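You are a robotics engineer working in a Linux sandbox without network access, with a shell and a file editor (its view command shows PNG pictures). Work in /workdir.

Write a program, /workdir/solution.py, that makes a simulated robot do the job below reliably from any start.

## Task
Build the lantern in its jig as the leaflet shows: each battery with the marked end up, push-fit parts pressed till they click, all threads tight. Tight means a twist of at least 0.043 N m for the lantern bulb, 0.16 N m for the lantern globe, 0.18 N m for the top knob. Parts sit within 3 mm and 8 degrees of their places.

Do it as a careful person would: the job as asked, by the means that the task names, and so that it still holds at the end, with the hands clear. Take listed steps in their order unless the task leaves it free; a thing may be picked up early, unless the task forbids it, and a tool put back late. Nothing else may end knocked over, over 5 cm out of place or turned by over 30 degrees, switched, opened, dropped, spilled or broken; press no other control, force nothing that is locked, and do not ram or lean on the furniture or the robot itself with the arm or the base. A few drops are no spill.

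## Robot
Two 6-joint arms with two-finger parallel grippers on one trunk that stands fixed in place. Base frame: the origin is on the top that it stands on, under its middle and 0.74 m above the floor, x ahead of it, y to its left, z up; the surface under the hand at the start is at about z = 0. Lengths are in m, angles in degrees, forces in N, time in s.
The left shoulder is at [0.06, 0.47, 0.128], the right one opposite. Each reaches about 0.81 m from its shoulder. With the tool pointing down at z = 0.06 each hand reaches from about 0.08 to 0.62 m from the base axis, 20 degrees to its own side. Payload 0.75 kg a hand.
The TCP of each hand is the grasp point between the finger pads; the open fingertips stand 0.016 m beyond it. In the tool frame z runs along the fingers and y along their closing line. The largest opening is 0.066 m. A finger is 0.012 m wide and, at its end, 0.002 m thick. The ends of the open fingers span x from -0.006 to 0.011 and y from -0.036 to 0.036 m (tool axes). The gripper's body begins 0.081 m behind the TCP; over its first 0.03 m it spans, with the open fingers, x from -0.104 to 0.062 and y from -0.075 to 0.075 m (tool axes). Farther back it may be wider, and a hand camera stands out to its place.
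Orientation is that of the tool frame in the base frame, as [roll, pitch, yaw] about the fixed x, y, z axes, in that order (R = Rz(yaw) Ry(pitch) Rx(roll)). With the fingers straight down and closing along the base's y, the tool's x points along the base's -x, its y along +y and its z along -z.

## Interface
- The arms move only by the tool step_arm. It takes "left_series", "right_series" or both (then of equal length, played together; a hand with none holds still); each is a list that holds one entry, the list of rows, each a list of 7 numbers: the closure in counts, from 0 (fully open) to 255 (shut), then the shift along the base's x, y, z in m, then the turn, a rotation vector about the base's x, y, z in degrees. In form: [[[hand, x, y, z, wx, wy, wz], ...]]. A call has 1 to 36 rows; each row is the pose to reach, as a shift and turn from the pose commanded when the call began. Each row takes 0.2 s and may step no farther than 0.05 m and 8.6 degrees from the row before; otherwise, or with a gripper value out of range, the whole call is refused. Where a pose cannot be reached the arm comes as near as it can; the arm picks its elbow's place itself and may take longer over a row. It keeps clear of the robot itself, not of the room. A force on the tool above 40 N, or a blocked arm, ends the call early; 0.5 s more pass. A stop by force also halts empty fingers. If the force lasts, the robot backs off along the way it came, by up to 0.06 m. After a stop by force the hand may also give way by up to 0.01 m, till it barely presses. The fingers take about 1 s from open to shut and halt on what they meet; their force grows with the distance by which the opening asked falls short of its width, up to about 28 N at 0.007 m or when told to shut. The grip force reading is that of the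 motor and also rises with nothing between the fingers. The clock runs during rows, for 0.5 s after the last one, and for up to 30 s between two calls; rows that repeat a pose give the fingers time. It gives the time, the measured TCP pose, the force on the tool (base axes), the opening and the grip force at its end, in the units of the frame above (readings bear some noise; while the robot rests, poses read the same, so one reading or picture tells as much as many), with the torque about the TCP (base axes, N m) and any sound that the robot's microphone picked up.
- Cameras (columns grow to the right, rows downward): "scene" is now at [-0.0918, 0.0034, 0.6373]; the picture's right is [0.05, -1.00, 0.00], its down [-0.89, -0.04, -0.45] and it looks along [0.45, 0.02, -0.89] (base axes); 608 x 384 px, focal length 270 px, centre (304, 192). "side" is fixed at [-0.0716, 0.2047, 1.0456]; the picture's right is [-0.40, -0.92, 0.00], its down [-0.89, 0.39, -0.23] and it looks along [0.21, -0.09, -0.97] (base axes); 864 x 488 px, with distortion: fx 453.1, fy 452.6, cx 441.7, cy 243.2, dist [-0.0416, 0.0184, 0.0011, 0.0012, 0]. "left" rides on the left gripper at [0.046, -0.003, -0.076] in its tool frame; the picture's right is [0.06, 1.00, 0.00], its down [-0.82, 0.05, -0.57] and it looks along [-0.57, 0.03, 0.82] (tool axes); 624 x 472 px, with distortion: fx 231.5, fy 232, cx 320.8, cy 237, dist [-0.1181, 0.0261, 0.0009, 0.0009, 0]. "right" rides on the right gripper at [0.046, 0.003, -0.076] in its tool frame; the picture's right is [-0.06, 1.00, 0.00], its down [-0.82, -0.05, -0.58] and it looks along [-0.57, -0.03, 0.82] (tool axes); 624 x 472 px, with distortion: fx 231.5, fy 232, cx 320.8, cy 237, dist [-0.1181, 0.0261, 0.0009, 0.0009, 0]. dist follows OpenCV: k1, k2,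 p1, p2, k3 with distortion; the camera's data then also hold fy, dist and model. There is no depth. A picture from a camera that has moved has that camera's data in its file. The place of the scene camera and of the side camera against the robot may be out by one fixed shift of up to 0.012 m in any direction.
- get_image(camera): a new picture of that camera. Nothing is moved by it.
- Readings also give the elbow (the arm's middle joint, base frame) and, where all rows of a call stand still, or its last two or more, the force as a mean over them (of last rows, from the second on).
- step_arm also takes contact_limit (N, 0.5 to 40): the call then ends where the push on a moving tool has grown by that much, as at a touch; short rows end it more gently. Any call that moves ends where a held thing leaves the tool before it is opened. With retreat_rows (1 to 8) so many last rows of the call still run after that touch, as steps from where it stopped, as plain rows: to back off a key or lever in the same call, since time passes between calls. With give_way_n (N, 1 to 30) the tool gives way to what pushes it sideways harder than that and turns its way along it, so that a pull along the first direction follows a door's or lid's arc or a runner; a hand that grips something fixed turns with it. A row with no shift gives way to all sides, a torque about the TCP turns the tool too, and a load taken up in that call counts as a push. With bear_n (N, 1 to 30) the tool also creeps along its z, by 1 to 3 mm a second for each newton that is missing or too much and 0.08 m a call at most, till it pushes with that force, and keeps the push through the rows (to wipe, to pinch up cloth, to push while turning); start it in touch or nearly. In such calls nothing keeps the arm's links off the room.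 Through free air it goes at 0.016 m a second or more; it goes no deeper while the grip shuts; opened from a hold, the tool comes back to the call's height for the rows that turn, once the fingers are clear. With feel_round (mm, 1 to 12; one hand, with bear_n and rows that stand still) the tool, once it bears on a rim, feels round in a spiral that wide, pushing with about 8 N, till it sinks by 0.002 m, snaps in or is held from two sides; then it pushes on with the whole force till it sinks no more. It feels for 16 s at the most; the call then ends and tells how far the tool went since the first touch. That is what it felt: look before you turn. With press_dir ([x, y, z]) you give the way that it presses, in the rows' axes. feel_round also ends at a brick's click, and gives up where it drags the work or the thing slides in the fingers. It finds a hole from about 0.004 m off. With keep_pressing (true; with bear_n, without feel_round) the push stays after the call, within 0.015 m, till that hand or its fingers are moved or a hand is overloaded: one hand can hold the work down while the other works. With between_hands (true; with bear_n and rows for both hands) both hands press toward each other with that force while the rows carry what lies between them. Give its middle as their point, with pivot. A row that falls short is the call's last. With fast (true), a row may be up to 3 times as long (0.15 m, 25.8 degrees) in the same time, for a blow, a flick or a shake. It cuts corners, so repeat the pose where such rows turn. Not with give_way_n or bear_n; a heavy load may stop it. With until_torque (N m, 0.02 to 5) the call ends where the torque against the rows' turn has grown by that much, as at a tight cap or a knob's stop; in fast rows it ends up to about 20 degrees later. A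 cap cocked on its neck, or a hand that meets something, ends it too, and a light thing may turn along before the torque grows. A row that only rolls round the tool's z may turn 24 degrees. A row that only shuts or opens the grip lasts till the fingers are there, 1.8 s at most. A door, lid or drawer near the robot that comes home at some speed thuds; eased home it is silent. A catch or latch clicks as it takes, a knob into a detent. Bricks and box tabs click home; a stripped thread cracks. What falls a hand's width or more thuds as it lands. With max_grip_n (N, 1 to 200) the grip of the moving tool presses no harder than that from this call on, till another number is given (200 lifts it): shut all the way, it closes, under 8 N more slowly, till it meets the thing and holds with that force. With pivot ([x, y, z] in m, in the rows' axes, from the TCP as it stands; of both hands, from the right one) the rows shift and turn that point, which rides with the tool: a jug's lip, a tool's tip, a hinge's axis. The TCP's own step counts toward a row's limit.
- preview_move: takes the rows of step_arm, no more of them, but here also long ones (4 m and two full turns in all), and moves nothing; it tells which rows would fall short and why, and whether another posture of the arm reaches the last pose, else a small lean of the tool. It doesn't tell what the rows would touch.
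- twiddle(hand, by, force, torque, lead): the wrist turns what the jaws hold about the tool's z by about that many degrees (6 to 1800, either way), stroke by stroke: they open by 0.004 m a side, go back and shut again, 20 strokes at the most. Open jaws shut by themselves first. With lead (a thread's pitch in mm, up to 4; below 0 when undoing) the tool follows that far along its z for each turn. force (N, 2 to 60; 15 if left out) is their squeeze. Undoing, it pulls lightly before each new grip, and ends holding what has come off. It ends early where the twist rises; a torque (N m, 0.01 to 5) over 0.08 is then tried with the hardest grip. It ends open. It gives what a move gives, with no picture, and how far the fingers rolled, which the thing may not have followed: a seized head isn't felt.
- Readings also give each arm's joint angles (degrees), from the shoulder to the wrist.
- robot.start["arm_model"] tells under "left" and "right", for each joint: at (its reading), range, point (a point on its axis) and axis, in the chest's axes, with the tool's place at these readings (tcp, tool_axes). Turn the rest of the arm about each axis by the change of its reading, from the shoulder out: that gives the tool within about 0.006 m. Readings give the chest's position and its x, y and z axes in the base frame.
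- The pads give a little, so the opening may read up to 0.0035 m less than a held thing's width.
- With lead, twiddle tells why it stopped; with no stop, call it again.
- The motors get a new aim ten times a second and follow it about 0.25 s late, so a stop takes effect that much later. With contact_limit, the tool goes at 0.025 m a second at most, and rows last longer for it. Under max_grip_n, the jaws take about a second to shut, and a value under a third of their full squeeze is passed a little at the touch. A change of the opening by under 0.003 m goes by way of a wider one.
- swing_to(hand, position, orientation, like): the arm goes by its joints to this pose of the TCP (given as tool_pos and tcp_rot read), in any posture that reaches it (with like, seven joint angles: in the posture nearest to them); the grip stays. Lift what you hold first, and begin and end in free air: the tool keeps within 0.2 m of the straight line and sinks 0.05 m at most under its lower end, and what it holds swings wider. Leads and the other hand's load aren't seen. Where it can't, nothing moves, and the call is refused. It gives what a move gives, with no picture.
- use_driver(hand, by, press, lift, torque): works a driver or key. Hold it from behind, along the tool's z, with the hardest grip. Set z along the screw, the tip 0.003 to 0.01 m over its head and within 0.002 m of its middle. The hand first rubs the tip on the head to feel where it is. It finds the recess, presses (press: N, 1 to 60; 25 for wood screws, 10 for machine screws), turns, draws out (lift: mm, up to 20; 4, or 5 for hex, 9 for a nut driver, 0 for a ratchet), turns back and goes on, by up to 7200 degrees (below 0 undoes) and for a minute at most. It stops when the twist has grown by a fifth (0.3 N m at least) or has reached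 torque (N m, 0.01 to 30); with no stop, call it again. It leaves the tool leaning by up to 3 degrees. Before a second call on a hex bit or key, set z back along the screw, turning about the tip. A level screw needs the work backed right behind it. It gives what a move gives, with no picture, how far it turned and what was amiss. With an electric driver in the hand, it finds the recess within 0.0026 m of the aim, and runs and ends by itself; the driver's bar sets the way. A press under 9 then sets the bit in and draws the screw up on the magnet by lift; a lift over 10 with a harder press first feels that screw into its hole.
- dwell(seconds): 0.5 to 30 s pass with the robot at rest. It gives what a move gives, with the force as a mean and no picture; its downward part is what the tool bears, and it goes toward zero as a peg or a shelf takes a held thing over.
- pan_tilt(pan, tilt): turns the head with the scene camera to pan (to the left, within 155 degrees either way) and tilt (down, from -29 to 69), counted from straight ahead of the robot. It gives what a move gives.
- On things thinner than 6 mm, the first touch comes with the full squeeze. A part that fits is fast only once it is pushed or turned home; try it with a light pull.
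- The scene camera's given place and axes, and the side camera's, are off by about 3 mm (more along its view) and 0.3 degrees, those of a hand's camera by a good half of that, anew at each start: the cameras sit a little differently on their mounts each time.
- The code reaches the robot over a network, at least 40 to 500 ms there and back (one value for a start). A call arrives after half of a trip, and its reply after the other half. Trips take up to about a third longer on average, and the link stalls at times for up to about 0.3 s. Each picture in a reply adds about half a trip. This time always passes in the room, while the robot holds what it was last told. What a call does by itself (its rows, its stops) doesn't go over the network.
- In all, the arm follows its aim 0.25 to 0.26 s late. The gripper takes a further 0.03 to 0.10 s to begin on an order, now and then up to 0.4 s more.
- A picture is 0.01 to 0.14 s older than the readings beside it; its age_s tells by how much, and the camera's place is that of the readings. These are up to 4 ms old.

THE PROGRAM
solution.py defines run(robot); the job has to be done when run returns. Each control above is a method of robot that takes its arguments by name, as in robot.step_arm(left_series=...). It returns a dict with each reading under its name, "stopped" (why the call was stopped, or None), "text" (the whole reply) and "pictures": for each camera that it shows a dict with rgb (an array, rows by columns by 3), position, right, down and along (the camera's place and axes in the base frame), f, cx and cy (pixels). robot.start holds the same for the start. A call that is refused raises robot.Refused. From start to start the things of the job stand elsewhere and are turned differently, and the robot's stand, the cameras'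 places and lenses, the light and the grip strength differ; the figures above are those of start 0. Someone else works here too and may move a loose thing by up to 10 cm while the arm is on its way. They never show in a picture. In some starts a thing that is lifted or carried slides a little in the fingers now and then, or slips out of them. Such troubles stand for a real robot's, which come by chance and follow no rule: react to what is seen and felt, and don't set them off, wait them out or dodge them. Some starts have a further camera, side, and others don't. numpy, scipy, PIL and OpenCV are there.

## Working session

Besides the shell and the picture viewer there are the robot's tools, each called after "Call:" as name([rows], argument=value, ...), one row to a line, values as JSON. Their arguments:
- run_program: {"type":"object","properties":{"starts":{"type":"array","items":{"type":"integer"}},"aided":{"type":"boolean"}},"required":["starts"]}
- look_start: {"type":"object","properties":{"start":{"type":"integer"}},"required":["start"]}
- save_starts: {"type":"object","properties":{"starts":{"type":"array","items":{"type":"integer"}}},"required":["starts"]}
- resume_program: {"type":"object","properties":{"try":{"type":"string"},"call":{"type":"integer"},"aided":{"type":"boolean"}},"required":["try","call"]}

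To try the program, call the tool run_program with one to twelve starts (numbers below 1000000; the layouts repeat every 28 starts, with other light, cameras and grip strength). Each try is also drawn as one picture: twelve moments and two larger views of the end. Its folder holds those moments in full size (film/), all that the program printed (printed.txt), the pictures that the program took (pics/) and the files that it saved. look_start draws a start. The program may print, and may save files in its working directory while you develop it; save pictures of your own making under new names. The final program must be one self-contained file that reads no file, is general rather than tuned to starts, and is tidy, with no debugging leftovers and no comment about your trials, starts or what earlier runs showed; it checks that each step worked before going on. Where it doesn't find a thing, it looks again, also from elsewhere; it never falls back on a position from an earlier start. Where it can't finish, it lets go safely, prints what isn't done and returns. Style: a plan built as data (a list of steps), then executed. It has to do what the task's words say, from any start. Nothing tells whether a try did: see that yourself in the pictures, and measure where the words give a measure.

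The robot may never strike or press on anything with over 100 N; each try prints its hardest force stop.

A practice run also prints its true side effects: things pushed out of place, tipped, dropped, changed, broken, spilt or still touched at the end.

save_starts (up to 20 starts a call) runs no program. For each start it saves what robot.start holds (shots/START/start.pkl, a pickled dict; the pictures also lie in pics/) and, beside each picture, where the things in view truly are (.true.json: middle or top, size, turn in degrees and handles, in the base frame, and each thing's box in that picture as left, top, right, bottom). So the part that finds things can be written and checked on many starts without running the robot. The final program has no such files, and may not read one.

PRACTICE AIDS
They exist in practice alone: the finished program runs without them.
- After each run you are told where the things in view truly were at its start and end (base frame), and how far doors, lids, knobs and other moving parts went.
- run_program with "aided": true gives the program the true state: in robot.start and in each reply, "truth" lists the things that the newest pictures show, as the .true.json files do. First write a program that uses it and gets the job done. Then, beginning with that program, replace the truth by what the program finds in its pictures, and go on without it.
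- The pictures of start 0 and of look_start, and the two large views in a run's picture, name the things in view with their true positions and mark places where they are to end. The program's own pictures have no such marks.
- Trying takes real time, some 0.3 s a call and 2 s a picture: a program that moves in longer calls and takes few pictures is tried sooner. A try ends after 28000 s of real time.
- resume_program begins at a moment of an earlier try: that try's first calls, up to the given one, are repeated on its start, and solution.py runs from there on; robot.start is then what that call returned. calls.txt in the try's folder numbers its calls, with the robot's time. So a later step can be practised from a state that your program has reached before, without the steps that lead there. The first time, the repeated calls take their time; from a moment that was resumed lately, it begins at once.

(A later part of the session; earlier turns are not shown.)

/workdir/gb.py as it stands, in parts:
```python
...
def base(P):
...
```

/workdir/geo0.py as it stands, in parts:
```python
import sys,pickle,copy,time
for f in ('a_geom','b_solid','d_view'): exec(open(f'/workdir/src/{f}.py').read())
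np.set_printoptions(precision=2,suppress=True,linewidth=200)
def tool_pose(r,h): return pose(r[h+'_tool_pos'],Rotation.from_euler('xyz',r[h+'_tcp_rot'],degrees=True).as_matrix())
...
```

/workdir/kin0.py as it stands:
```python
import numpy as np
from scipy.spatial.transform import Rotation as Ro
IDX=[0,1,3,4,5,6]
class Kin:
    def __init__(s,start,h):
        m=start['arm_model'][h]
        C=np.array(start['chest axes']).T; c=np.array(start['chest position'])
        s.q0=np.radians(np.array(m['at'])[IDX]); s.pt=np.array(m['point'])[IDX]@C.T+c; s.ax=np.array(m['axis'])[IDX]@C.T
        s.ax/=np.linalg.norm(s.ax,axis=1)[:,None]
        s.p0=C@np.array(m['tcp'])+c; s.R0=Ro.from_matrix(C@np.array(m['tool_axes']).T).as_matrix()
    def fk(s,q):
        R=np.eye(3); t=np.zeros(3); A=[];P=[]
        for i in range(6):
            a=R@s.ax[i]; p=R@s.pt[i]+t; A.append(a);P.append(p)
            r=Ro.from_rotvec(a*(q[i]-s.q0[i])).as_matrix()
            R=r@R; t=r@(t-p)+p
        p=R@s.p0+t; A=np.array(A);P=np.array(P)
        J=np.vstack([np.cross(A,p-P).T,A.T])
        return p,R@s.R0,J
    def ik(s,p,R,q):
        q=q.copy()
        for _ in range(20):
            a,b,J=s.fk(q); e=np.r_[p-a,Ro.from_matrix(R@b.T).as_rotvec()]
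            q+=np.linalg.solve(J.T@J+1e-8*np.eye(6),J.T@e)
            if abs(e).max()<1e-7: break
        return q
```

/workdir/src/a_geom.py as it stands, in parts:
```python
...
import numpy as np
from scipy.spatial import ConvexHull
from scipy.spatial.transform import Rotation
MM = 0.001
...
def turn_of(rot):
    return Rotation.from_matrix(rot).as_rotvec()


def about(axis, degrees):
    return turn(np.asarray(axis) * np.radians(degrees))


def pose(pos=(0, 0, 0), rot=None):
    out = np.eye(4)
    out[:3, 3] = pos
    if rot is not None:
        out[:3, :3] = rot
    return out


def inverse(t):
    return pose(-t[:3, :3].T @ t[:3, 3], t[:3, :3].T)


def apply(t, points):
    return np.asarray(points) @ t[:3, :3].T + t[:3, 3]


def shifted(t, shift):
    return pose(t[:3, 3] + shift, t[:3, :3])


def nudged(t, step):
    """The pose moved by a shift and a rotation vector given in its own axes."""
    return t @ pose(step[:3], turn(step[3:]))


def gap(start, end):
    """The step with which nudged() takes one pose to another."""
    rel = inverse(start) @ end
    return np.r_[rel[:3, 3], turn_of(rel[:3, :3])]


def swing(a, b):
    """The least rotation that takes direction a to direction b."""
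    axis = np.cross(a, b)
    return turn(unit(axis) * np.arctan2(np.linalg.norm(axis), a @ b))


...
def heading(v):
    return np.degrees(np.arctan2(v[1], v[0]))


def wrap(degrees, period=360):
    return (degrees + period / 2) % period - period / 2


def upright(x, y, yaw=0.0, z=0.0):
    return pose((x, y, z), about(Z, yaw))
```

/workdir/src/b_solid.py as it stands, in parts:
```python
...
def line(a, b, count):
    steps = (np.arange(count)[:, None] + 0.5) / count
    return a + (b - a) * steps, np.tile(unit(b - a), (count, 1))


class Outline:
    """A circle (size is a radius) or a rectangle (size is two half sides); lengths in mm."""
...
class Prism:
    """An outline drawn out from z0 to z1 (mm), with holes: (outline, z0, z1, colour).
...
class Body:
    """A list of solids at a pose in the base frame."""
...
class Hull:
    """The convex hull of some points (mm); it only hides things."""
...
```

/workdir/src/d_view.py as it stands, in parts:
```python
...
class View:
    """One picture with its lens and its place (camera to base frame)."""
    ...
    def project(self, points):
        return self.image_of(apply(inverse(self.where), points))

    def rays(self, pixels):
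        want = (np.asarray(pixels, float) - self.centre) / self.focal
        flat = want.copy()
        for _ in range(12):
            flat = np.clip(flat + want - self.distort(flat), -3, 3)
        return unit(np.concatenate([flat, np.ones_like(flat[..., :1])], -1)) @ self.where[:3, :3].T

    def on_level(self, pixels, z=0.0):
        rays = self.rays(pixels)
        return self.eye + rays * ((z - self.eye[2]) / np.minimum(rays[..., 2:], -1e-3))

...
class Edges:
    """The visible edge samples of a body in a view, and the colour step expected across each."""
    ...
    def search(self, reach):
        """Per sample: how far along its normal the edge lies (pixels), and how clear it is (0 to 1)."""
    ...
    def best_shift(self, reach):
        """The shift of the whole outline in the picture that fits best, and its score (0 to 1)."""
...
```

```bash
cd /workdir; cat > t3.py <<'E'
from kin0 import *
import pickle
np.set_printoptions(precision=2,suppress=True,linewidth=200)
for run,h in [('006_start0','left')]:
  L,M,st=pickle.load(open(f'runs/{run}/log.pkl','rb'))
  k=Kin(st,h); rows=[];prev=None
  R0=Ro.from_euler('xyz',st[h+'_tcp_rot'],degrees=True).as_matrix(); Rn=Ro.from_euler('xyz',[180,0,180],degrees=True).as_matrix()
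  for i,(hh,p,R,r,dt,n) in enumerate(M[:-1]):
    if hh!=h: continue
    R=R@R0.T@Rn
    q=np.radians(np.array(r[h+'_joint angles'])[IDX]); pm=np.array(r[h+'_tool_pos']); Rm=Ro.from_euler('xyz',r[h+'_tcp_rot'],degrees=True).as_matrix()
    qm=k.ik(pm,Rm,q); qc=k.ik(p,R,q); J=k.fk(qm)[2]
    F=np.r_[r[h+'_ft_force'],r[h+'_moment']]
    if prev is not None: rows.append((np.degrees(qc-qm),J.T@F,np.degrees(qm-prev),F,(pm-p)*1e3))
    if prev is not None and (i<25 or i>73): print(i,'dq',rows[-1][2].round(0),'lag',rows[-1][0],'F',F)
    prev=qm
  lag,tau,dq,F,err=[np.array(a)[24:72] for a in zip(*rows)]
  for nm,Yv in (('F',F),('tau',tau)):
    A=np.c_[lag[:,[0,1,2,4]],np.ones(len(lag))]; c=np.linalg.lstsq(A,Yv,rcond=None)[0]; print(nm,'\n',c.T,(A@c-Yv).std(0))
E
python3 t3.py 2>&1 | sed 's/  */ /g'
```

```text
2 dq [ 0. 3. 12. -0. -16. 0.] lag [-0.03 0.3 0.55 0.12 -0.65 0.25] F [ 1.6 -0.1 2.6 0.12 0.12 -0.01]
3 dq [ -0. 0. 0. 1. -0. -45.] lag [-0.03 0.13 0.01 -0.12 -0.22 -0.29] F [ 1.9 -1.6 2.4 0.1 0.13 -0.02]
4 dq [ -0. 0. 0. 1. 1. -46.] lag [ 0.08 0.36 -0.36 -0.38 -0.35 0.1 ] F [-2.4 3.9 -0.1 -0.13 -0.11 0.03]
5 dq [ -0. 1. -1. -0. 1. -45.] lag [ 0.18 0.13 -0.24 -0.18 -0.77 0.14] F [-1.7 2.8 0.2 0.12 0.09 0. ]
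6 dq [ 0. 0. -1. -0. 1. -44.] lag [ 0.11 -0.14 0.16 -0.14 -1.3 -0.34] F [-3.5 5.4 -1.4 -0.1 -0.02 0.05]
7 dq [-0. 0. 1. 1. -2. 88.] lag [ 0.17 -0.65 0.28 -0.37 -0.73 0.88] F [ 3.4 -4.7 1.5 0.09 0.04 -0.01]
8 dq [ 1. -0. 1. -1. -1. 91.] lag [-0.05 -0.84 -0.02 0.2 -0.34 0.29] F [ 3.1 -3.6 0.5 0.11 0.13 -0.03]
9 dq [ 0. 0. -0. -1. 1. 46.] lag [-0.1 -0.67 -0.2 0.37 -0.84 -0.03] F [-2. 4.2 -2.7 -0.12 -0.07 0.03]
10 dq [ 0. -0. -1. 0. 1. 45.] lag [-0.13 -0.34 -0.08 0.28 -1.07 0.39] F [-3.4 5.2 -2.7 -0.14 -0.08 -0.01]
11 dq [ -0. -2. -12. 0. 15. -90.] lag [-0.18 -1.8 -0.23 0.24 -0.56 -0.38] F [ 0. -0.7 -2.9 -0.05 0.03 0.05]
12 dq [ 0. 0. -18. -0. 16. -0.] lag [-0.2 -0.13 -0.02 0.25 -0.4 -0.34] F [-4.9 8.6 -7.5 -0.13 -0.05 0.01]
13 dq [ -1. -0. 17. 1. -15. -91.] lag [ 0.03 -1.49 0.98 -0.17 -1.04 0.03] F [ 3.3 -6.4 2.4 0.13 0.11 0.04]
14 dq [ 11. -5. 25. -28. -29. 114.] lag [-0.15 0.42 0.35 0.11 -0.48 0.04] F [ 0.9 -1.1 3.4 -0.07 0.03 -0.04]
15 dq [-12. -6. 10. 31. -20. -87.] lag [ 0.01 -1.18 0.32 -0.28 -0.66 0.17] F [ 2.7 -5.2 -0.4 0.08 0.04 0.05]
16 dq [ -1. -6. 16. 20. -29. -20.] lag [-0.05 -1.01 0.24 0.06 -0.71 0.05] F [ 3.8 -5.4 -0.4 0.12 0.1 -0.03]
17 dq [ 2. 31. -56. -24. 87. 24.] lag [ 0.24 0.42 -0.8 -0.18 0.17 0.11] F [-5.4 7.2 -2.2 -0.2 -0.02 0.01]
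18 dq [ 11. -10. 19. -24. -22. 18.] lag [ 0.18 -1.61 0.37 -0.54 -0.51 0.6 ] F [ 3.5 -8.7 0.4 0.12 0.06 0.05]
19 dq [-23. -0. -2. 50. 3. -36.] lag [-0.04 0.32 -0.7 0.28 -0.17 -0.32] F [-6.4 5.5 -2.8 -0.04 -0.09 0.1 ]
20 dq [ 17. -26. 14. -24. 4. 38.] lag [ 0.32 -1.19 0.64 -0.27 -0.31 0.36] F [ 2.8 -5.4 1.3 -0.12 -0.01 0. ]
21 dq [ 10. 27. -35. -1. 7. 55.] lag [-0.02 0.28 -0.77 0.31 -0.15 0.38] F [-2.1 8.7 -4.3 -0.14 0.02 -0.01]
22 dq [-20. 18. -29. 0. 11. -20.] lag [-0.2 0.29 -0.81 0.36 -0.1 0.17] F [-8.8 11.1 -5.8 -0.09 -0.13 0.03]
23 dq [-12. -23. 38. 0. -14. -11.] lag [-0.24 -1.82 0.85 0.29 -0.85 -0.35] F [ 6.8 -6.6 2.5 0.12 0.14 0. ]
24 dq [ 9. -39. 40. 1. -2. -51.] lag [ 0.41 -0.73 0.88 -0.31 -0.72 0.23] F [ 2.7 -4.3 2.4 -0.1 -0.1 0.02]
74 dq [ 0. 0. -3. 0. 4. 0.] lag [-0.02 -0.94 -0.51 -0.01 -0.25 0.18] F [-2. 3. -3.8 -0.07 -0.08 -0.01]
75 dq [-26. -7. 9. -0. -2. 29.] lag [-0.23 -1.3 0.16 0.05 -0.39 0.36] F [ 7.4 -4.1 1.6 0.01 0.15 -0.06]
76 dq [-0. 0. 6. 0. -8. 0.] lag [-0.05 0.35 0.41 0.05 -0.68 0.34] F [ 0.7 -0.5 2.6 0.04 0.13 -0.03]
77 dq [ -0. 0. 0. 1. 1. -70.] lag [ 0.01 0.24 -0.05 -0.18 -0.61 0.17] F [-2.9 0.8 -0.2 -0.05 -0.11 0.04]
78 dq [ 0. 1. -1. -0. 1. -69.] lag [ 0.16 -0.08 0.01 -0.16 -1.26 -0.17] F [-6.8 3.5 -2. -0.04 -0.04 0.03]
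79 dq [ 0. -0. -6. 0. 8. -0.] lag [ 0.14 -1.84 -0.08 -0.18 -0.8 -0.08] F [-0.2 0.6 -3.2 -0.1 -0.08 0.04]
80 dq [-13. -29. 34. 19. -32. 72.] lag [ 0.46 -0.91 0.88 -0.33 -1.43 0.8 ] F [ 4.5 -1.8 2. 0.03 0.11 -0.07]
81 dq [ 0. 5. 10. 7. -15. -9.] lag [ 0.43 0.84 0.24 0.12 -1.03 0.03] F [ 1.2 0.6 3.7 0.07 0.08 -0.05]
82 dq [ 0. -5. -8. -7. 14. 9.] lag [ 0.42 -1.01 -0.65 -0.38 -0.13 0.5 ] F [ 0. 0.1 -3.6 -0.04 -0.08 0.01]
83 dq [ -9. 2. -9. -19. 30. 45.] lag [-0. 0.55 -0.27 -0.33 -0.44 0.67] F [-5.1 1.3 -2.8 -0.08 -0.08 0.01]
84 dq [ -0. 9. 14. 0. -24. -0.] lag [ 0.23 1.19 0.29 -0.31 -1.15 0.61] F [ 1.1 -0.8 3.1 0. 0.14 0.01]
85 dq [ -0. 1. 0. 0. 1. -70.] lag [ 0.26 0.73 -0.16 -0.33 -1.11 0.35] F [-4.7 -0.4 -0.3 -0.01 -0.12 0.04]
86 dq [ 6. -16. 23. -22. -36. 95.] lag [ 0.48 0.57 0.37 -2.52 -1.41 2.94] F [ 5.4 0.4 -1.1 0.02 0.12 0.07]
87 dq [ 0. -15. -17. 12. 32. -14.] lag [ 0.23 -0.26 -0.51 -0.21 -0.41 0.25] F [ 0.3 -0.6 -4.8 0. -0.08 0.03]
88 dq [ 68. 8. -11. 9. 30. -15.] lag [ 0.51 0.95 -0.43 0. -0.52 -0.19] F [-0.8 3.2 -3.7 -0.15 -0.05 0.04]
89 dq [ 0. 11. 16. 0. -27. -0.] lag [ 0.07 1.42 0.38 -0.09 -1.39 0.02] F [ 0.6 -0.8 3.1 0.16 0.02 0. ]
90 dq [ -21. 4. 3. 25. 0. -117.] lag [ 0.07 1.08 -0.29 0.45 -1.32 -0.65] F [-2.3 2.5 -1.5 0. -0.01 0.05]
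91 dq [ -1. -13. -17. -5. 29. 12.] lag [ 0.67 -0.9 -0.32 -0.16 -0.78 0.71] F [-0.6 -0.1 -4.5 -0.08 -0.03 0.02]
92 dq [ 16. 41. -45. -20. -2. 119.] lag [ 0.04 0.41 -0.74 -0.15 -0.15 0.46] F [-1.7 7.6 -1.8 -0.13 -0.01 -0.02]
93 dq [-0. 0. 0. -0. -1. 0.] lag [ 0.07 0.21 0.45 -0.1 -0.63 0.39] F [ 0.1 -1.8 3.4 0.15 0.05 0. ]
94 dq [ -9. -11. 22. 26. -29. -72.] lag [ 0.03 -1.31 0.51 0.14 -0.73 -0.22] F [ 1.8 -5.9 -0.3 -0.06 -0.07 0.07]
95 dq [-51. -21. -3. -26. 42. 71.] lag [ 0.07 0.4 -0.05 -0.25 -0.5 0.55] F [-5.9 0.5 -4.3 -0.07 -0.1 0. ]
F 
 [[ 1.92 -2.06 4.93 1.72 0. ]
 [ 0.82 2.71 -6.95 -0.28 0.64]
 [-0.94 1.29 5.03 -0.62 0.36]
 [ 0.02 0. 0.09 -0.32 -0.14]
 [-0.02 -0.01 0.05 -0.17 -0.06]
 [-0.07 -0. -0. -0. 0. ]] [0.91 1. 0.87 0.04 0.04 0.02]
tau 
 [[-0.75 0.09 -0.1 -0.52 -0.15]
 [ 0.39 -0.57 -1.83 -0.12 -0.33]
 [ 0.23 0.53 -3.59 -0.54 -0.14]
 [-0.43 0.03 -0.04 -0.21 -0.05]
 [-0.08 0.68 -1.59 -0.59 -0.04]
 [-0.07 -0. 0. -0. -0. ]] [0.19 0.3 0.5 0.09 0.22 0.02]
```

```bash
cd /workdir/src; cat > e_fit.py <<'E'

# ---------------------------------------------------------------- fitting shapes to pictures

def spread(mm, degrees):
    """A covariance of a pose from its standard deviations (one or three numbers each)."""
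    return np.diag(np.r_[np.ones(3) * mm * MM, np.radians(np.ones(3) * degrees)] ** 2)


def carried(cov, rel):
    """A pose covariance seen from a frame that lies at rel in the original one."""
    rot, lever = rel[:3, :3].T, np.cross(rel[:3, 3], np.eye(3))
    move = np.block([[rot, rot @ lever], [np.zeros((3, 3)), rot]])
    return move @ cov @ move.T


class Sighting:
    """The edges of a body as found in one view."""

    def __init__(self, view, body, reach):
        self.view, self.reach = view, reach
        self.edges = Edges(view, body, [b for b in view.others if b.solids is not body.solids])
        self.count = len(self.edges)
        if self.count:
            offset, self.clear = self.edges.search(reach)
            self.found = self.edges.pixels + offset[:, None] * self.edges.normals

    def misses(self, where):
        return ((self.view.project(apply(where, self.edges.points)) - self.found) * self.edges.normals).sum(axis=1)

    def equations(self, where):
        """Normal equations of the robust fit, for a step in the body's own axes."""
        if not self.count:
            return np.zeros((6, 6)), np.zeros(6)
        miss = self.misses(where)
        slopes = np.array([(self.misses(nudged(where, 1e-6 * step)) - miss) / 1e-6 for step in np.eye(6)])
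        weight = self.clear * self.edges.trust / (1 + (miss / (0.25 * self.reach)) ** 2) / 0.6 ** 2
        return (slopes * weight) @ slopes.T, slopes @ (weight * miss)

    def agreement(self, where):
        """The share of the visible outline that the picture confirms."""
        if not self.count:
            return 0.0
        return float(np.average(self.clear * (np.abs(self.misses(where)) < 1.0), weights=self.edges.trust))


class Fit:
    """The pose of a body from one or more views, starting at body.where with covariance prior.

    Each view may be off by its own doubt, the covariance of its camera's pose.
    """

    def __init__(self, body, views, prior, start=None, reaches=(6, 4, 2.5, 2)):
        count = len(views) + 1
        steps = np.zeros((count, 6))
        steps[0] = 0 if start is None else gap(body.where, start)
        stiffness = np.zeros((6 * count, 6 * count))
        stiffness[:6, :6] = np.linalg.inv(prior)
        for i, view in enumerate(views, 1):
            doubt = carried(view.doubt, inverse(view.where) @ body.where) + spread(0.05, 0.05)
            stiffness[6 * i:6 * i + 6, 6 * i:6 * i + 6] = np.linalg.inv(doubt)
        for reach in reaches:
            self.sightings = [Sighting(view, Body(body.solids, nudged(body.where, steps[0] + steps[i])), reach)
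                              for i, view in enumerate(views, 1)]
            for _ in range(3):
                lhs, rhs = stiffness.copy(), stiffness @ steps.ravel()
                for i, sighting in enumerate(self.sightings, 1):
                    h, g = sighting.equations(nudged(body.where, steps[0] + steps[i]))
                    both = np.r_[0:6, 6 * i:6 * i + 6]
                    lhs[np.ix_(both, both)] += np.tile(h, (2, 2))
                    rhs[both] += np.tile(g, 2)
                steps -= np.linalg.solve(lhs, rhs).reshape(count, 6)
        self.step = steps[0]
        self.where = nudged(body.where, steps[0])
        self.cov = np.linalg.inv(lhs)[:6, :6]
        self.seen_at = [nudged(body.where, steps[0] + own) for own in steps[1:]]
        self.agreements = [s.agreement(w) for s, w in zip(self.sightings, self.seen_at)]
        self.count = sum(s.count for s in self.sightings)
        self.agreement = sum(a * s.count for a, s in zip(self.agreements, self.sightings)) / max(self.count, 1)


def slid_to_match(view, body, reach, level=True):
    """The body's pose slid sideways (or swung about the camera) to where its outline fits best."""
    edges = Edges(view, body, [b for b in view.others if b.solids is not body.solids])
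    if len(edges) < 8:
        return body.where, 0.0
    shift, score = edges.best_shift(reach)
    middle = apply(body.where, edges.points.mean(axis=0))
    pixel = view.project(middle)
    if level:
        return shifted(body.where, view.on_level(pixel + shift, middle[2]) - middle), score
    rot = swing(view.rays(pixel), view.rays(pixel + shift))
    return pose(view.eye, rot) @ pose(-view.eye) @ body.where, score

E
cat > f_arm.py <<'E'

# ---------------------------------------------------------------- the arms

UPPER, FORE, HAND, BEND = 0.3059, 0.3, 0.1997, np.arctan2(0.06, 0.3)
JOINT_LOW = np.radians([-172, -100, 12, -170, 8, -171])
JOINT_HIGH = np.radians([172, 67, 172, 170, 123, 171])
FRICTION = np.radians([0.2, 0.95, 0.62, 0.3, 0.3, 0.3])
FULL_OPENING = 0.066
DOWN = np.diag([-1.0, 1.0, -1.0])


def tool_down(yaw=0.0, lean=0.0, roll=0.0):
    """Fingers down, the hand's camera looking toward yaw; lean swings the fingers that way too."""
    return about(Z, yaw) @ about(Y, -lean) @ about(X, roll) @ DOWN


def spin(axis, angles):
    out = np.zeros(np.shape(angles) + (3, 3))
    a, b = (axis + 1) % 3, (axis + 2) % 3
    out[..., axis, axis] = 1
    out[..., a, a] = out[..., b, b] = np.cos(angles)
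    out[..., b, a], out[..., a, b] = np.sin(angles), -np.sin(angles)
    return out


class Linkage:
    """The geometry of one arm. Joint angles are in radians, without the dummy third joint."""

    def __init__(self, start, name):
        model = start['arm_model'][name]
        self.shoulder = np.array(start['chest position']) + model['point'][1]
        self.sense = np.sign(model['axis'][0][2])

    def chain(self, q):
        """Elbow, wrist, tool pose and forearm rotation, for one posture or an array of them."""
        waist = spin(2, self.sense * q[..., 0])
        elbow = self.shoulder + UPPER * (waist @ spin(1, q[..., 1] + BEND))[..., 2]
        fore = waist @ spin(1, q[..., 1] + q[..., 2]) @ spin(2, self.sense * q[..., 3])
        wrist = elbow + FORE * fore[..., 2]
        tool = np.zeros(q.shape[:-1] + (4, 4))
        tool[..., :3, :3] = fore @ spin(1, q[..., 4]) @ spin(2, self.sense * q[..., 5])
        tool[..., :3, 3], tool[..., 3, 3] = wrist + HAND * tool[..., :3, 2], 1
        return elbow, wrist, tool, fore

    def tool(self, q):
        return self.chain(q)[2]

    def joints(self, tool, near=None):
        """The posture for a tool pose, or None if it is too far away."""
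        x, y, z = tool[:3, 3] - HAND * tool[:3, 2] - self.shoulder
        reach = np.linalg.norm([x, y, z])
        if not 0.1 < reach < UPPER + FORE - 1e-4:
            return None
        fold = np.arccos((reach ** 2 - UPPER ** 2 - FORE ** 2) / (2 * UPPER * FORE))
        lift = np.arctan2(np.hypot(x, y), z) - np.arctan2(FORE * np.sin(fold), UPPER + FORE * np.cos(fold))
        waist = np.arctan2(y, x)
        rot = (spin(2, waist) @ spin(1, lift + fold)).T @ tool[:3, :3]
        q = np.array([waist, lift - BEND, fold + BEND, np.arctan2(rot[1, 2], rot[0, 2]),
                      np.arccos(np.clip(rot[2, 2], -1, 1)), np.arctan2(rot[2, 1], -rot[2, 0])])
        q[[0, 3, 5]] *= self.sense
        if near is not None:
            q[5] = near[5] + wrap(q[5] - near[5], 2 * np.pi)
        return q


class Arm:
    """One arm: its calibration, what it reads, and moves that make up for the joints' friction.

    error holds the six joint offsets, the wrist's sag and the step from the camera's given mount to its real one.
    """

    def __init__(self, robot, name):
        self.robot, self.name = robot, name
        self.link = Linkage(robot.start, name)
        self.error = np.r_[np.zeros(6), np.radians(0.3), np.zeros(6)]
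        self.q, self.held, self.closure = None, None, 0
        self.read(robot.start)
        self.mount = inverse(self.link.tool(self.q)) @ View(robot.start['pictures'][name]).where
        self.command, self.bias = self.q.copy(), np.zeros(6)

    def read(self, reply):
        rot = Rotation.from_euler('xyz', reply[self.name + '_tcp_rot'], degrees=True).as_matrix()
        angles = np.radians(np.delete(reply[self.name + '_joint angles'], 2))
        exact = self.link.joints(pose(reply[self.name + '_tool_pos'], rot), angles)
        self.q = angles if exact is None or np.abs(exact - angles).max() > 0.05 else exact
        self.width = reply[self.name + '_grip_width']
        self.force = np.array(reply.get(self.name + '_mean force', reply[self.name + '_ft_force']))
        self.reply = reply

    def offsets(self, q, error):
        _, _, tool, fore = self.link.chain(q)
        weight = np.cross(tool[:3, 2], -Z) * error[6]
        return error[:6] + np.r_[0, 0, 0, self.link.sense * fore[:, 2] @ weight, fore[:, 1] @ weight, 0]

    def tool_at(self, q, error=None):
        return self.link.tool(q + self.offsets(q, self.error if error is None else error))

    def camera_at(self, q, error=None):
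        error = self.error if error is None else error
        return nudged(self.tool_at(q, error) @ self.mount, error[7:])

    @property
    def tool(self):
        return self.tool_at(self.q)

    def posture(self, tool, near=None, margin=0.0):
        """The joint readings at which the real tool has this pose, or None beyond the joints' range."""
        real = self.link.joints(tool, near)
        if real is None:
            return None
        q = real - self.offsets(real, self.error)
        return q if np.all((q > JOINT_LOW + margin) & (q < JOINT_HIGH - margin)) else None

    def rows(self, commands, closure):
        origin = self.link.tool(self.command)
        return [[closure, *(t[:3, 3] - origin[:3, 3]), *np.degrees(turn_of(t[:3, :3] @ origin[:3, :3].T))]
                for t in self.link.tool(np.array(commands))]

    def send(self, commands, **options):
        """Plays joint commands, one a row; returns the reason of a stop, or None."""
        before = self.q
        rows = [[float(v) for v in row] for row in self.rows(commands, self.closure)]
        self.read(self.robot.step_arm(**{self.name + '_series': [rows]}, **options))
        if 'commanded pose is now' in self.reply['text'] or 'out of reach' in self.reply['text']:
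            self.command = self.q.copy()
            return self.reply['stopped'] or 'fell short'
        self.command = np.array(commands[-1])
        moved = self.q - before
        lag = self.command - self.q
        self.bias = np.where(np.abs(moved) > np.radians(0.15), lag - np.sign(moved) * FRICTION,
                             np.clip(self.bias, lag - FRICTION, lag + FRICTION))
        return self.reply['stopped']

    def follow(self, postures, pace=1.0, **options):
        """Runs through postures on straight lines in joint space, in as few calls as the rows allow."""
        commands, last = [], self.command
        for before, goal in zip([self.q] + list(postures), postures):
            way = goal - before
            moving = np.abs(way) > np.radians(0.03)
            aim = np.where(moving, goal + self.bias + np.sign(way) * FRICTION, last)
            tools = self.link.tool(np.linspace(last, aim, 21))
            shift = np.linalg.norm(np.diff(tools[:, :3, 3], axis=0), axis=1).max() * 20
            twist = max(np.linalg.norm(gap(a, b)[3:]) for a, b in zip(tools, tools[1:])) * 20
            count = int(max(shift / 0.046, np.degrees(twist) / 8.2) / pace) + 1
            commands += list(np.linspace(last, aim, count + 1)[1:])
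            last = aim
        commands += [last] * (len(commands) > 1)
        for i in range(0, len(commands), 20):
            stopped = self.send(commands[i:i + 20], **options)
            if stopped:
                return stopped
        return None

    def straight(self, tool, pace=1.0, **options):
        """Moves the tool on a straight line."""
        start = self.tool
        way = gap(start, tool)
        count = int(max(np.linalg.norm(way[:3]) / 0.04, np.linalg.norm(way[3:]) / 0.14)) + 1
        postures = [self.posture(nudged(start, way * (i + 1) / count), self.q) for i in range(count)]
        if any(q is None for q in postures):
            return 'out of reach'
        return self.follow(postures, pace, **options)

    def miss(self, tool, tip=(0, 0, 0)):
        """How far a point that rides with the tool is from where it would be at that pose (base axes)."""
        return apply(tool, tip) - apply(self.tool, tip)

    def settle(self, tool, tip=(0, 0, 0), across=0.3 * MM, height=1.0 * MM, degrees=0.4, tries=6):
        """Nudges the joints till the tip is at its place; tells whether it got there."""
        for attempt in range(tries + 1):
            miss = self.miss(tool, tip)
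            lean = np.degrees(np.linalg.norm(gap(self.tool, tool)[3:]))
            if np.linalg.norm(miss[:2]) < across and abs(miss[2]) < height and lean < degrees:
                return True
            if attempt == tries or self.straight(tool):
                return False

    def grip(self, width, **options):
        """Opens or shuts the fingers; a width of 0 squeezes."""
        self.closure = float(np.clip(255 * (1 - width / FULL_OPENING), 0, 255))
        return self.send([self.command], **options)

E
cat > ../build.py <<'E'
import sys,glob,os
def build(extra=None,out='/workdir/solution.py'):
    s=''.join(open(f).read() for f in sorted(glob.glob('/workdir/src/[a-y]_*.py')))
    s+=open(extra).read() if extra else open('/workdir/src/z_run.py').read()
    compile(s,out,'exec'); open(out,'w').write(s); print('built',len(s.split('\n')),'lines')
if __name__=='__main__': build(*sys.argv[1:])
E
cd ..; sed -i "s/for f in ('a_geom','b_solid','d_view'): exec(open(f'\/workdir\/src\/{f}.py').read())/import glob\nfor f in sorted(glob.glob('\/workdir\/src\/[a-y]_*.py')): exec(compile(open(f).read(),f,'exec'))/" geo0.py; head -4 geo0.py
cat > t3.py <<'E'
from geo0 import *
L,M,st=pickle.load(open('runs/005_start0/log.pkl','rb'))
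class R: start=st
for h in ('left','right'):
    a=Arm(R,h); d=[]
    for hh,p,Rr,r,dt,n in M:
        T=tool_pose(r,h); ang=np.delete(r[h+'_joint angles'],2); d.append(np.degrees(a.link.joints(T,np.radians(ang)))-ang)
    print(np.mean(d,0),np.std(d,0),a.mount[:3,3]*1e3, gap(a.link.tool(a.link.joints(T)),T))
E
sed -i "s/L,M,st=pickle.load(open('runs\/005_start0/L,M,st=pickle.load(open('runs\/006_start0/" t3.py; python3 t3.py
```

```text
import sys,pickle,copy,time
import glob
for f in sorted(glob.glob('/workdir/src/[a-y]_*.py')): exec(compile(open(f).read(),f,'exec'))
np.set_printoptions(precision=2,suppress=True,linewidth=200)AttributeError: 'NoneType' object has no attribute 'degrees'

The above exception was the direct cause of the following exception:

Traceback (most recent call last):
  File "/workdir/t3.py", line 7, in <module>
    T=tool_pose(r,h); ang=np.delete(r[h+'_joint angles'],2); d.append(np.degrees(a.link.joints(T,np.radians(ang)))-ang)
                                                                      ~~~~~~~~~~^^^^^^^^^^^^^^^^^^^^^^^^^^^^^^^^^^
TypeError: loop of ufunc does not support argument 0 of type NoneType which has no callable degrees method
```

```bash
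cd /workdir; sed -i 's/in M:/in M[:-1]:/' t3.py; python3 t3.py
python3 - <<'E'
import pickle
L,M,st=pickle.load(open('/workdir/runs/006_start0/log.pkl','rb'))
print(M[-1][3]['left_joint angles'],M[-1][3]['left_tool_pos'])
E
```

```text
[-0.05 -0.07  0.12  0.   -0.09 -0.  ] [0.04 0.05 0.05 0.06 0.05 0.07] [ 45.66  -3.45 -75.83] [ 0.  0.  0. -0.  0. -0.]
[-0.01 -0.07  0.1  -0.02 -0.1   0.02] [0.03 0.04 0.04 0.04 0.05 0.04] [ 45.45   3.43 -75.75] [ 0.  0. -0. -0. -0. -0.]
[31.3, 46.2, 0.0, 13.5, 0.2, 120.4, 31.3] [0.5009, 0.2012, 0.2444]
```

```bash
cd /workdir; cat > t3.py <<'E'
from geo0 import *
import geo0
for run in ('006_start0','006_start28'):
  L,M,st=pickle.load(open(f'runs/{run}/log.pkl','rb'))
  lk=Linkage(st,'left')
  def f(x):
    geo0.UPPER,geo0.FORE,geo0.HAND,geo0.BEND=x[:4]; lk.shoulder=x[4:7]
    return np.concatenate([ (lk.tool(np.radians(np.delete(r['left_joint angles'],2)))[:3,3]-r['left_tool_pos'])*1e3 for hh,p,Rr,r,dt,n in M])
  s=least_squares(f,[.3059,.3,.1997,.196,.06,.47,.128]); print((s.x*1000).round(2),s.fun.std(),st['chest position'])
  print(np.std([r['chest position'] for hh,p,Rr,r,dt,n in M],0))
for s in range(0,28,3):
  st=pickle.load(open(f'shots/{s}/start.pkl','rb')); m=st['arm_model']['left']; P=np.array(m['point'])
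  print(st['chest position'],P[1],np.linalg.norm(P[3]-P[1]).round(4),np.linalg.norm(P[5]-P[3]).round(4),np.linalg.norm(P[5]-m['tcp']).round(4),np.array(m['tcp'])+st['chest position']-st['left_tool_pos'])
E
sed -i 's/precision=2/precision=4/' geo0.py; python3 t3.py; sed -i 's/precision=4/precision=2/' geo0.py
```

```text
[305.73 299.96 199.98 196.35  60.03 470.   128.4 ] 0.22642989944920955 [-0.0003, -0.0001, 0.1282]
[0. 0. 0.]
[305.83 300.02 199.95 195.46  60.17 469.88 128.22] 0.23717864113695966 [-0.0001, -0.0001, 0.128]
[0. 0. 0.]
[-0.0003, -0.0001, 0.1282] [0.06 0.47 0.  ] 0.3059 0.3 0.1997 [ 0.0001 -0.0001  0.0001]
[-0.0001, 0.0002, 0.128] [0.06 0.47 0.  ] 0.3059 0.3 0.1997 [-0.0001  0.0002 -0.0002]
[0.0001, 0.0, 0.1277] [0.06 0.47 0.  ] 0.3059 0.3001 0.1998 [ 0.0002  0.     -0.0003]
[0.0001, -0.0001, 0.1279] [0.06 0.47 0.  ] 0.3059 0.3 0.1997 [ 0.0002 -0.0002 -0.0001]
[-0.0001, 0.0001, 0.1279] [0.06 0.47 0.  ] 0.3059 0.3 0.1997 [-0.0001  0.0001 -0.0001]
[-0.0001, -0.0, 0.1279] [0.06 0.47 0.  ] 0.3059 0.2999 0.1997 [-0.0003  0.     -0.0001]
[-0.0001, 0.0001, 0.128] [0.06 0.47 0.  ] 0.3059 0.2999 0.1997 [0.0001 0.0002 0.    ]
[0.0, -0.0001, 0.128] [0.06 0.47 0.  ] 0.3059 0.3 0.1997 [-0.0001  0.      0.    ]
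[0.0, -0.0, 0.1281] [0.06 0.47 0.  ] 0.3059 0.3001 0.1997 [ 0.  0. -0.]
[-0.0001, 0.0001, 0.1281] [0.06 0.47 0.  ] 0.3059 0.3 0.1997 [-0.0001  0.0002 -0.    ]
```

```bash
cd /workdir/src; python3 - <<'E'
s=open('f_arm.py').read()
s=s.replace("0.3059, 0.3, 0.1997, np.arctan2(0.06, 0.3)","0.30585, 0.3, 0.1998, 0.1959")
s=s.replace("np.array(start['chest position']) + model['point'][1]","np.round(start['chest position'], 3) + model['point'][1]")
s=s.replace("[-172, -100, 12, -170, 8, -171]","[-172, -100, 22, -170, 8, -171]").replace("[172, 67, 172, 170, 123, 171]","[172, 67, 172, 170, 118, 171]")
open('f_arm.py','w').write(s)
E
cat > c_parts.py <<'E'

# ---------------------------------------------------------------- the parts (mm, standing on z = 0)

def corners(offset):
    return [(sx * offset, sy * offset) for sx in (-1, 1) for sy in (-1, 1)]


def rod(radius, z0, z1, top, side=None, at=(0, 0), **options):
    return Prism(Outline(radius, at), z0, z1, top, side, **options)


def slab(half, z0, z1, top, side=None, at=(0, 0), corner=0.0, **options):
    return Prism(Outline(half, at, corner), z0, z1, top, side, **options)


def bore(size, z0, z1, colour, at=(0, 0)):
    return Outline(size, at), z0, z1, colour


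def base_shape():
    wells = corners(23)
    marks = [slab(half, 47, 47.1, 'black', at=(x, y), edges='t', trust=0.4) for x, y in corners(43.7)
             for half in [(1.3, 5.5), (5.5, 1.3)][:1 + (x * y < 0)]]
    return [slab((56.1, 56.1), 4, 38.4, 'yellow', 'ochre', corner=7, edges='t', trust=0.5,
                 holes=[bore(16.9, 10.4, 99, 'well', at) for at in wells]),
            slab((53.1, 53.1), 38.4, 47, 'yellow', 'ochre', corner=6, edges='th',
                 holes=[bore(16.9, 0, 47, 'ochre', at) for at in wells]),
            rod(4.85, 47, 83.6, 'black', edges='tf'),
            slab((68, 78), 0, 4, 'white', edges=''),
            *[rod(8.1, 10.4, 10.9, 'gold', at=at, edges='t') for at in wells], *marks]


def finger_shape(width):
    outline = [(-3, -0.3, 16.3), (9.5, -0.3, 16.3), (-3, 2.5, 16.3), (9.5, 2.5, 16.3),
               (-15, -0.3, -60), (28, -0.3, -60), (-15, 32, -60), (28, 32, -60)]
    return [Hull([(x, side * (width / MM / 2 + y), z) for x, y, z in outline], 'finger') for side in (-1, 1)]

E
cat > g_room.py <<'E'

# ---------------------------------------------------------------- keeping clear

def hand_balls(width):
    """Balls (x, y, z, radius; tool frame) that cover the fingers, the gripper's body and its camera."""
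    half, balls = width / MM / 2, [(46, 0, -80, 16)]
    for side in (-1, 1):
        for z, radius, xs in ((13.5, 2.5, (-3, 2.5, 8)), (8, 3, (-3, 2.5, 8)), (1, 4.5, (-3, 2.5, 8)),
                              (-8, 6.5, (-2, 8)), (-19, 9, (-2, 9)), (-33, 12, (-2, 11)), (-50, 16, (0, 14)),
                              (-70, 20, (0, 14))):
            balls += [(x, side * (half + radius), z, radius) for x in xs]
    balls += [(x, y, -96, 16) for x in np.linspace(-89, 47, 8) for y in np.linspace(-60, 60, 7)]
    balls += [(x, y, -135, 36) for x in (-75, -25, 25) for y in (-42, 0, 42)]
    return np.array(balls) * MM


def arm_balls(link, postures, hand):
    """Centres (postures by balls by 3) and radii of balls that cover the hand and the arm's links."""
    elbow, wrist, tool, _ = link.chain(postures)
    on_hand = np.einsum('nij,mj->nmi', tool[:, :3, :3], hand[:, :3]) + tool[:, None, :3, 3]
    fore = wrist[:, None] + (elbow - wrist)[:, None] * np.linspace(0, 1, 9)[:, None]
    upper = elbow[:, None] + (link.shoulder - elbow)[:, None] * np.linspace(0.15, 0.6, 4)[:, None]
    radii = np.r_[hand[:, 3], np.linspace(0.04, 0.055, 9), np.full(4, 0.05)]
    return np.concatenate([on_hand, fore, upper], axis=1), radii


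def distance_to(body, points):
    """Signed distances of points from a body's prisms, holes left aside."""
    local = apply(inverse(body.where), points)
    best = np.full(local.shape[:-1], np.inf)
    for solid in body.solids:
        if solid.z1 - solid.z0 < 1 * MM:
            continue
        off = local[..., :2] - solid.outline.at
        if solid.outline.round:
            across = np.linalg.norm(off, axis=-1) - solid.outline.size
        else:
            off = np.abs(off) - solid.outline.size
            across = np.linalg.norm(np.maximum(off, 0), axis=-1) + np.minimum(off.max(axis=-1), 0)
        along = np.maximum(solid.z0 - local[..., 2], local[..., 2] - solid.z1)
        outside = np.hypot(np.maximum(across, 0), np.maximum(along, 0))
        best = np.minimum(best, outside + np.minimum(np.maximum(across, along), 0))
    return best


def bulk(body):
    """A ball (centre, radius) around a body."""
    z0, z1 = min(s.z0 for s in body.solids), max(s.z1 for s in body.solids)
    wide = max(np.linalg.norm(s.outline.at) + np.linalg.norm(s.outline.size) for s in body.solids)
    return apply(body.where, (0, 0, (z0 + z1) / 2)), np.hypot(wide, (z1 - z0) / 2)


def load_balls(body):
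    """Balls that cover a body, in the frame in which it is placed."""
    balls = []
    for solid in body.solids:
        half = np.r_[np.ones(2) * solid.outline.size, (solid.z1 - solid.z0) / 2]
        radius = np.clip(half.min(), 6 * MM, 17 * MM)
        spans = [np.linspace(-1, 1, int(np.ceil(h / radius * 1.2)) if h > radius else 1) * max(h - radius, 0) for h in half]
        grid = np.stack(np.meshgrid(*spans), -1).reshape(-1, 3) + np.r_[solid.outline.at, (solid.z0 + solid.z1) / 2]
        balls.append(np.c_[apply(body.where, grid), np.full(len(grid), radius)])
    return np.vstack(balls)


def clearance(centres, radii, bodies):
    """The least gap between some balls and some bodies."""
    least = np.inf
    for body in bodies:
        middle, size = bulk(body)
        near = np.linalg.norm(centres - middle, axis=-1) - radii < size + 0.04
        if near.any():
            least = min(least, (distance_to(body, centres[near]) - np.broadcast_to(radii, near.shape)[near]).min())
    return least

E
cat > h_cell.py <<'E'

# ---------------------------------------------------------------- the robot at its table

class Trouble(Exception):
    """A step did not work out."""


class Thing(Body):
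    """A part or a fixture, with what is known of its place."""

    def __init__(self, kind, solids, where):
        super().__init__(solids, where)
        self.kind = kind


class Cell:
    """Both arms, the cameras and the things on the table."""

    def __init__(self, robot):
        self.robot = robot
        self.left, self.right = Arm(robot, 'left'), Arm(robot, 'right')
        self.arms = [self.left, self.right]
        self.things = []
        self.fixtures = [Body([rod(52, 0, 75, 'black'), rod(30, 0, 500, 'black'),
                               rod(40, 250, 700, 'black', at=(-60, 0))], pose())]
        self.fixtures += [Body([rod(108, 0, 25, 'black'), rod(72, 0, 150, 'black')], upright(*arm.link.shoulder[:2]))
                          for arm in self.arms]

    def other(self, arm):
        return self.right if arm is self.left else self.left

    def loose(self):
        """The things that no hand holds."""
        return [t for t in self.things if all(t is not arm.held for arm in self.arms)]

    def balls(self, arm, postures, width=None, load=True):
        hand = hand_balls(arm.width if width is None else width)
        if arm.held and load:
            hand = np.vstack([hand, load_balls(Body(arm.held.solids, arm.in_hand))])
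        postures = np.atleast_2d(postures)
        return arm_balls(arm.link, postures + arm.offsets(postures[-1], arm.error), hand)

    def room(self, arm, postures, width=None, spare=(), load=True, table=True, partner=True):
        """The least gap that the arm leaves to anything in these postures."""
        centres, radii = self.balls(arm, postures, width, load)
        least = clearance(centres, radii, self.fixtures + [t for t in self.loose() if t not in spare])
        least = min(least, (centres[..., 2] - radii)[:, 0 if table else len(hand_balls(0)) - 65:].min())
        if partner:
            others, sizes = self.balls(self.other(arm), self.other(arm).q)
            reach = np.linalg.norm(centres[:, None, ::8] - others[0, ::8, None], axis=-1).min(axis=(1, 2)) < 0.25
            for these in centres[reach]:
                least = min(least, (cdist(these, others[0]) - radii[:, None] - sizes).min())
        return least

    def detours(self, arm, goal):
        """Lists of postures that lead to the goal by way of places higher up, shortest first."""
        def via(share, radius, height, aside):
            q = arm.q + share * (goal - arm.q)
            rot = about(Z, aside) @ arm.link.tool(q)[:3, :3]
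            wrist = arm.link.shoulder + about(Z, aside) @ spin(2, arm.link.sense * q[0]) @ (radius, 0, height)
            return arm.posture(pose(wrist + HAND * rot[:, 2], rot), q)

        ways = [[goal]]
        for radius, height in ((0.5, 0.32), (0.44, 0.39), (0.4, 0.33), (0.34, 0.42), (0.28, 0.34), (0.54, 0.25)):
            for aside in (0, -20, 20, -40, 40):
                first, middle, last = (via(share, radius, height, aside) for share in (0, 0.5, 1))
                ways += [[first, goal], [middle, goal], [last, goal], [first, last, goal]]
        ways = [way for way in ways if all(q is not None for q in way)]
        effort = np.array([1, 1, 1, 0.3, 0.5, 0.2])
        return sorted(ways, key=lambda way: np.linalg.norm(np.diff([arm.q] + way, axis=0) * effort, axis=1).sum()
                      + 0.1 * len(way))

    def travel(self, arm, goal, wanted=0.025):
        """Takes the arm to a posture on a way that keeps clear of everything."""
        wanted = min(wanted, 0.9 * self.room(arm, [arm.q, goal]))
        best, best_room = None, 0.0
        for way in self.detours(arm, goal):
            path = [np.linspace(a, b, int(np.abs(b - a)[:5].max() / 0.04 + abs(b - a)[5] / 0.2) + 2)
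                    for a, b in zip([arm.q] + way, way)]
            room = self.room(arm, np.vstack(path))
            if room > best_room:
                best, best_room = way, room
            if room >= wanted:
                break
        if best is None or best_room < 0.3 * wanted:
            raise Trouble(f'the {arm.name} arm finds no free way')
        stopped = arm.follow([q for q in best for _ in range(1 + (q is not goal))])
        if stopped:
            raise Trouble(f'the {arm.name} arm was stopped on its way: {stopped}')

    def look(self, arm):
        """A new picture from a hand's camera, placed by the arm's calibration."""
        view = View(self.robot.get_image(camera=arm.name)['pictures'][arm.name])
        exact = arm.link.joints(view.where @ inverse(arm.mount), arm.q)
        arm.q = view.q = arm.q if exact is None else exact
        view.arm, view.where = arm, arm.camera_at(arm.q)
        view.doubt = spread(0.5, 0.2)
        view.others = [Body(finger_shape(a.width), a.tool) for a in self.arms] + self.loose()
        view.others += [Body(a.held.solids, a.tool @ a.in_hand) for a in self.arms if a.held]
        return view


class Calibration:
    """Finds the arms' errors and the base's place from pictures of the base taken in many postures."""

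    def __init__(self, cell, base):
        self.cell, self.base, self.first_guess, self.records = cell, base, base.where, []
        arm = np.r_[np.radians([1, 1, 1, 3, 3, 3, 0.15]), np.full(3, 1.5 * MM), np.radians([0.2] * 3)]
        self.scale = np.r_[arm, arm, 15 * MM, 15 * MM, 0.7 * MM, np.radians([0.05, 0.05, 3])]
        self.expected = np.r_[cell.left.error, cell.right.error, np.zeros(6)]
        self.state, self.cov = self.expected.copy(), np.diag(self.scale ** 2)

    def predict(self, arm, q, state):
        """The base's pose in a hand camera's frame."""
        error = state[:13] if arm is self.cell.left else state[13:26]
        return inverse(arm.camera_at(q, error)) @ nudged(self.first_guess, state[26:])

    def slopes(self, arm, q):
        here = self.predict(arm, q, self.state)
        out = np.zeros((6, len(self.state)))
        for i in np.r_[np.arange(13) + 13 * (arm is self.cell.right), 26:32]:
            out[:, i] = gap(here, self.predict(arm, q, self.state + 1e-6 * np.eye(len(self.state))[i])) / 1e-6
        return here, out

    def add(self, view):
        """Takes in one picture; tells whether the base was recognised in it."""
        _, slopes = self.slopes(view.arm, view.q)
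        prior = slopes @ self.cov @ slopes.T + spread(0.3, 0.15)
        view.doubt, view.others = spread(0, 0), [b for b in view.others if not isinstance(b, Thing)]
        unsure = np.sqrt(np.trace(prior[:3, :3])) * view.focal[0] / np.linalg.norm(view.eye - self.base.where[:3, 3])
        start, _ = slid_to_match(view, self.base, min(8 + 3 * unsure, 60), level=False)
        fit = Fit(self.base, [view], prior, start, reaches=(9, 6, 4, 2.5, 2))
        if fit.count < 60 or fit.agreement < 0.55:
            return False
        lhs, rhs = fit.sightings[0].equations(fit.where)
        damping = np.linalg.inv(np.eye(6) + lhs @ spread(0.2, 0.08))
        self.records.append((view.arm, view.q, inverse(view.where) @ fit.where, damping @ lhs, damping @ rhs))
        self.solve()
        return True

    def solve(self):
        for _ in range(2):
            lhs, rhs = np.diag(self.scale ** -2), (self.state - self.expected) / self.scale ** 2
            self.misfits = []
            for arm, q, seen, h, g in self.records:
                here, slopes = self.slopes(arm, q)
                miss = gap(seen, here)
                self.misfits.append(np.sqrt(miss @ h @ miss / 6))
                weight = 1 if seen is self.records[-1][2] and not _ else 1 / (1 + (self.misfits[-1] / 4) ** 2)
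                lhs += weight * slopes.T @ h @ slopes
                rhs += weight * slopes.T @ (h @ miss + g)
            self.cov = np.linalg.inv(lhs)
            self.state -= self.cov @ rhs
        self.cell.left.error, self.cell.right.error = self.state[:13].copy(), self.state[13:26].copy()
        self.base.where = nudged(self.first_guess, self.state[26:])

E
sed -i 's/^from scipy.spatial import ConvexHull/from scipy.spatial import ConvexHull\nfrom scipy.spatial.distance import cdist/' a_geom.py
cd ..; cat > t3.py <<'E'
# choose calibration poses by greedy information gain
from geo0 import *
st=pickle.load(open('shots/0/start.pkl','rb'))
class R: start=st
cell=Cell(R); base=Thing('base',base_shape(),upright(.33,.115)); cal=Calibration(cell,base)
rng=np.random.default_rng(0)
def cands(arm):
    out=[]
    az=heading(base.where[:3,3]-arm.link.shoulder)
    for dx in np.arange(-.2,.16,.05):
      for dy in np.arange(-.25,.21,.05):
        for z in (.16,.24):
          for yaw in range(-90,91,45):
            for lean in (-25,0,25,45):
              for roll in (-25,0,25):
                T=pose((.33+dx,.115+dy,z),tool_down(az+yaw,lean,roll))
                C=T@arm.mount; l=apply(inverse(C),(.33,.115,.047))
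                if not(abs(l[0]/l[2])<.45 and -.65<l[1]/l[2]<-.3): continue
                ok=[arm.posture(shifted(T,d),margin=.05) for d in ((0,0,0),(.03,.02,0),(-.03,-.02,0))]
                if any(q is None for q in ok) or ok[0][4]<np.radians(20): continue
                q=ok[0]; c,r=cell.balls(arm,q)
                if (c[...,2]-r).min()<.14 or cell.room(arm,q,partner=False)<.03: continue
                d=np.linalg.norm(l)/.15
                out.append(((round(dx,2),round(dy,2),z,yaw,lean,roll),q,np.linalg.inv(spread(.2,.08)+spread(np.array([.05,.05,.12*d])*d,.08*d))))
    return out
def tests(arm):
    J=[]
    for x,y in ([(.33,.115),(.33,.115),(.33,.115),(.2,0),(.35,.4),(.15,.25)] if arm is cell.left else [(.2,0),(.33,-.1),(.3,-.25),(.12,-.1)]):
        az=heading(np.array([x,y,0])-arm.link.shoulder); q=arm.posture(pose((x,y,.08),tool_down(az+rng.uniform(-90,90))))
        o=13*(arm is cell.right); j=np.zeros((6,32))
        for i in range(13): j[:,o+i]=gap(arm.tool_at(q),arm.tool_at(q,arm.error+1e-6*np.eye(13)[i]))/1e-6
        J.append(j*np.array([1e3]*3+[57.3*2]*3)[:,None])
    return np.vstack(J)
H=np.diag(cal.scale**-2)
for arm in cell.arms:
    cs=cands(arm); print(len(cs)); cs=[cs[i] for i in rng.permutation(len(cs))[:700]]
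    S=[cal.slopes(arm,q)[1] for _,q,_ in cs]; Tj=tests(arm)
    for n in range(8):
        sc=[np.trace(Tj@np.linalg.solve(H+s.T@c[2]@s,Tj.T)) for s,c in zip(S,cs)]
        i=int(np.argmin(sc)); H+=S[i].T@cs[i][2]@S[i]; sd=np.sqrt(np.diag(Tj@np.linalg.solve(H,Tj.T))).reshape(-1,6).mean(0)
        print(arm.name,tuple(float(a) for a in cs[i][0]),np.degrees(cs[i][1]).round(0),sd/[1,1,1,2,2,2])
E
time python3 t3.py
```

```text
295
left (-0.05, -0.05, 0.16, 0.0, 0.0, 0.0) [61. 21. 74. -0. 85.  9.] [4.99 4.53 1.65 0.24 0.23 2.15]
left (-0.0, 0.2, 0.24, -45.0, 45.0, 25.0) [   5.  -29.  129.   50.   60. -101.] [4.39 3.53 1.03 0.14 0.13 0.92]
left (-0.1, 0.05, 0.16, 45.0, 45.0, 0.0) [ 84.  -8. 124. -51.  63. 100.] [4.34 3.41 0.68 0.08 0.06 0.89]
left (0.15, 0.2, 0.24, 0.0, 25.0, -25.0) [  6.  17.  72.  35.  94. -51.] [4.33 3.39 0.55 0.07 0.06 0.88]
left (-0.1, -0.0, 0.16, 90.0, 45.0, 0.0) [ 83.  20.  87. -38.  97. 123.] [4.33 3.39 0.49 0.06 0.05 0.88]
left (-0.2, 0.15, 0.24, 0.0, 45.0, 25.0) [116. -36. 133. -50.  90.  77.] [4.33 3.39 0.46 0.05 0.04 0.88]
left (-0.0, 0.1, 0.16, 0.0, 45.0, 0.0) [ 38. -18. 134.  28.  23. -37.] [4.33 3.38 0.43 0.05 0.04 0.88]
left (-0.1, 0.2, 0.24, 0.0, 45.0, -25.0) [  1. -38. 134.  51.  83. -69.] [4.32 3.38 0.41 0.04 0.04 0.88]
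141
right (-0.05, -0.1, 0.24, 0.0, 25.0, 25.0) [ 55.  21.  65.  30.  75. -19.] [2.14 2.11 1.65 0.35 0.3  0.38]
right (-0.1, -0.1, 0.16, -45.0, 45.0, 0.0) [ 85.  19.  89. -48.  60.  85.] [1.   1.12 0.83 0.1  0.1  0.27]
right (0.1, -0.25, 0.24, 45.0, 45.0, 0.0) [ 26.  21.  69.  45.  85. -87.] [0.63 0.5  0.6  0.07 0.07 0.23]
right (-0.05, -0.2, 0.24, 45.0, 45.0, -25.0) [ 52. -10. 113.  35.  35. -69.] [0.36 0.35 0.56 0.06 0.07 0.22]
right (-0.0, -0.15, 0.24, -90.0, -25.0, 25.0) [47. 17. 71. 31. 75. 74.] [0.33 0.32 0.48 0.06 0.06 0.21]
right (-0.05, -0.05, 0.16, 0.0, 45.0, 0.0) [68. 19. 89. -5. 27.  7.] [0.32 0.3  0.44 0.05 0.05 0.21]
right (0.1, -0.25, 0.24, 0.0, 45.0, 25.0) [ 25.  15.  81.  50.  73. -62.] [0.29 0.28 0.42 0.05 0.05 0.21]
right (-0.15, -0.2, 0.24, 45.0, 25.0, -25.0) [ 77. -12. 108. -10.  51. -24.] [0.28 0.26 0.41 0.04 0.05 0.21]
real	0m5.594s
user	0m5.602s
sys	0m0.108s
```

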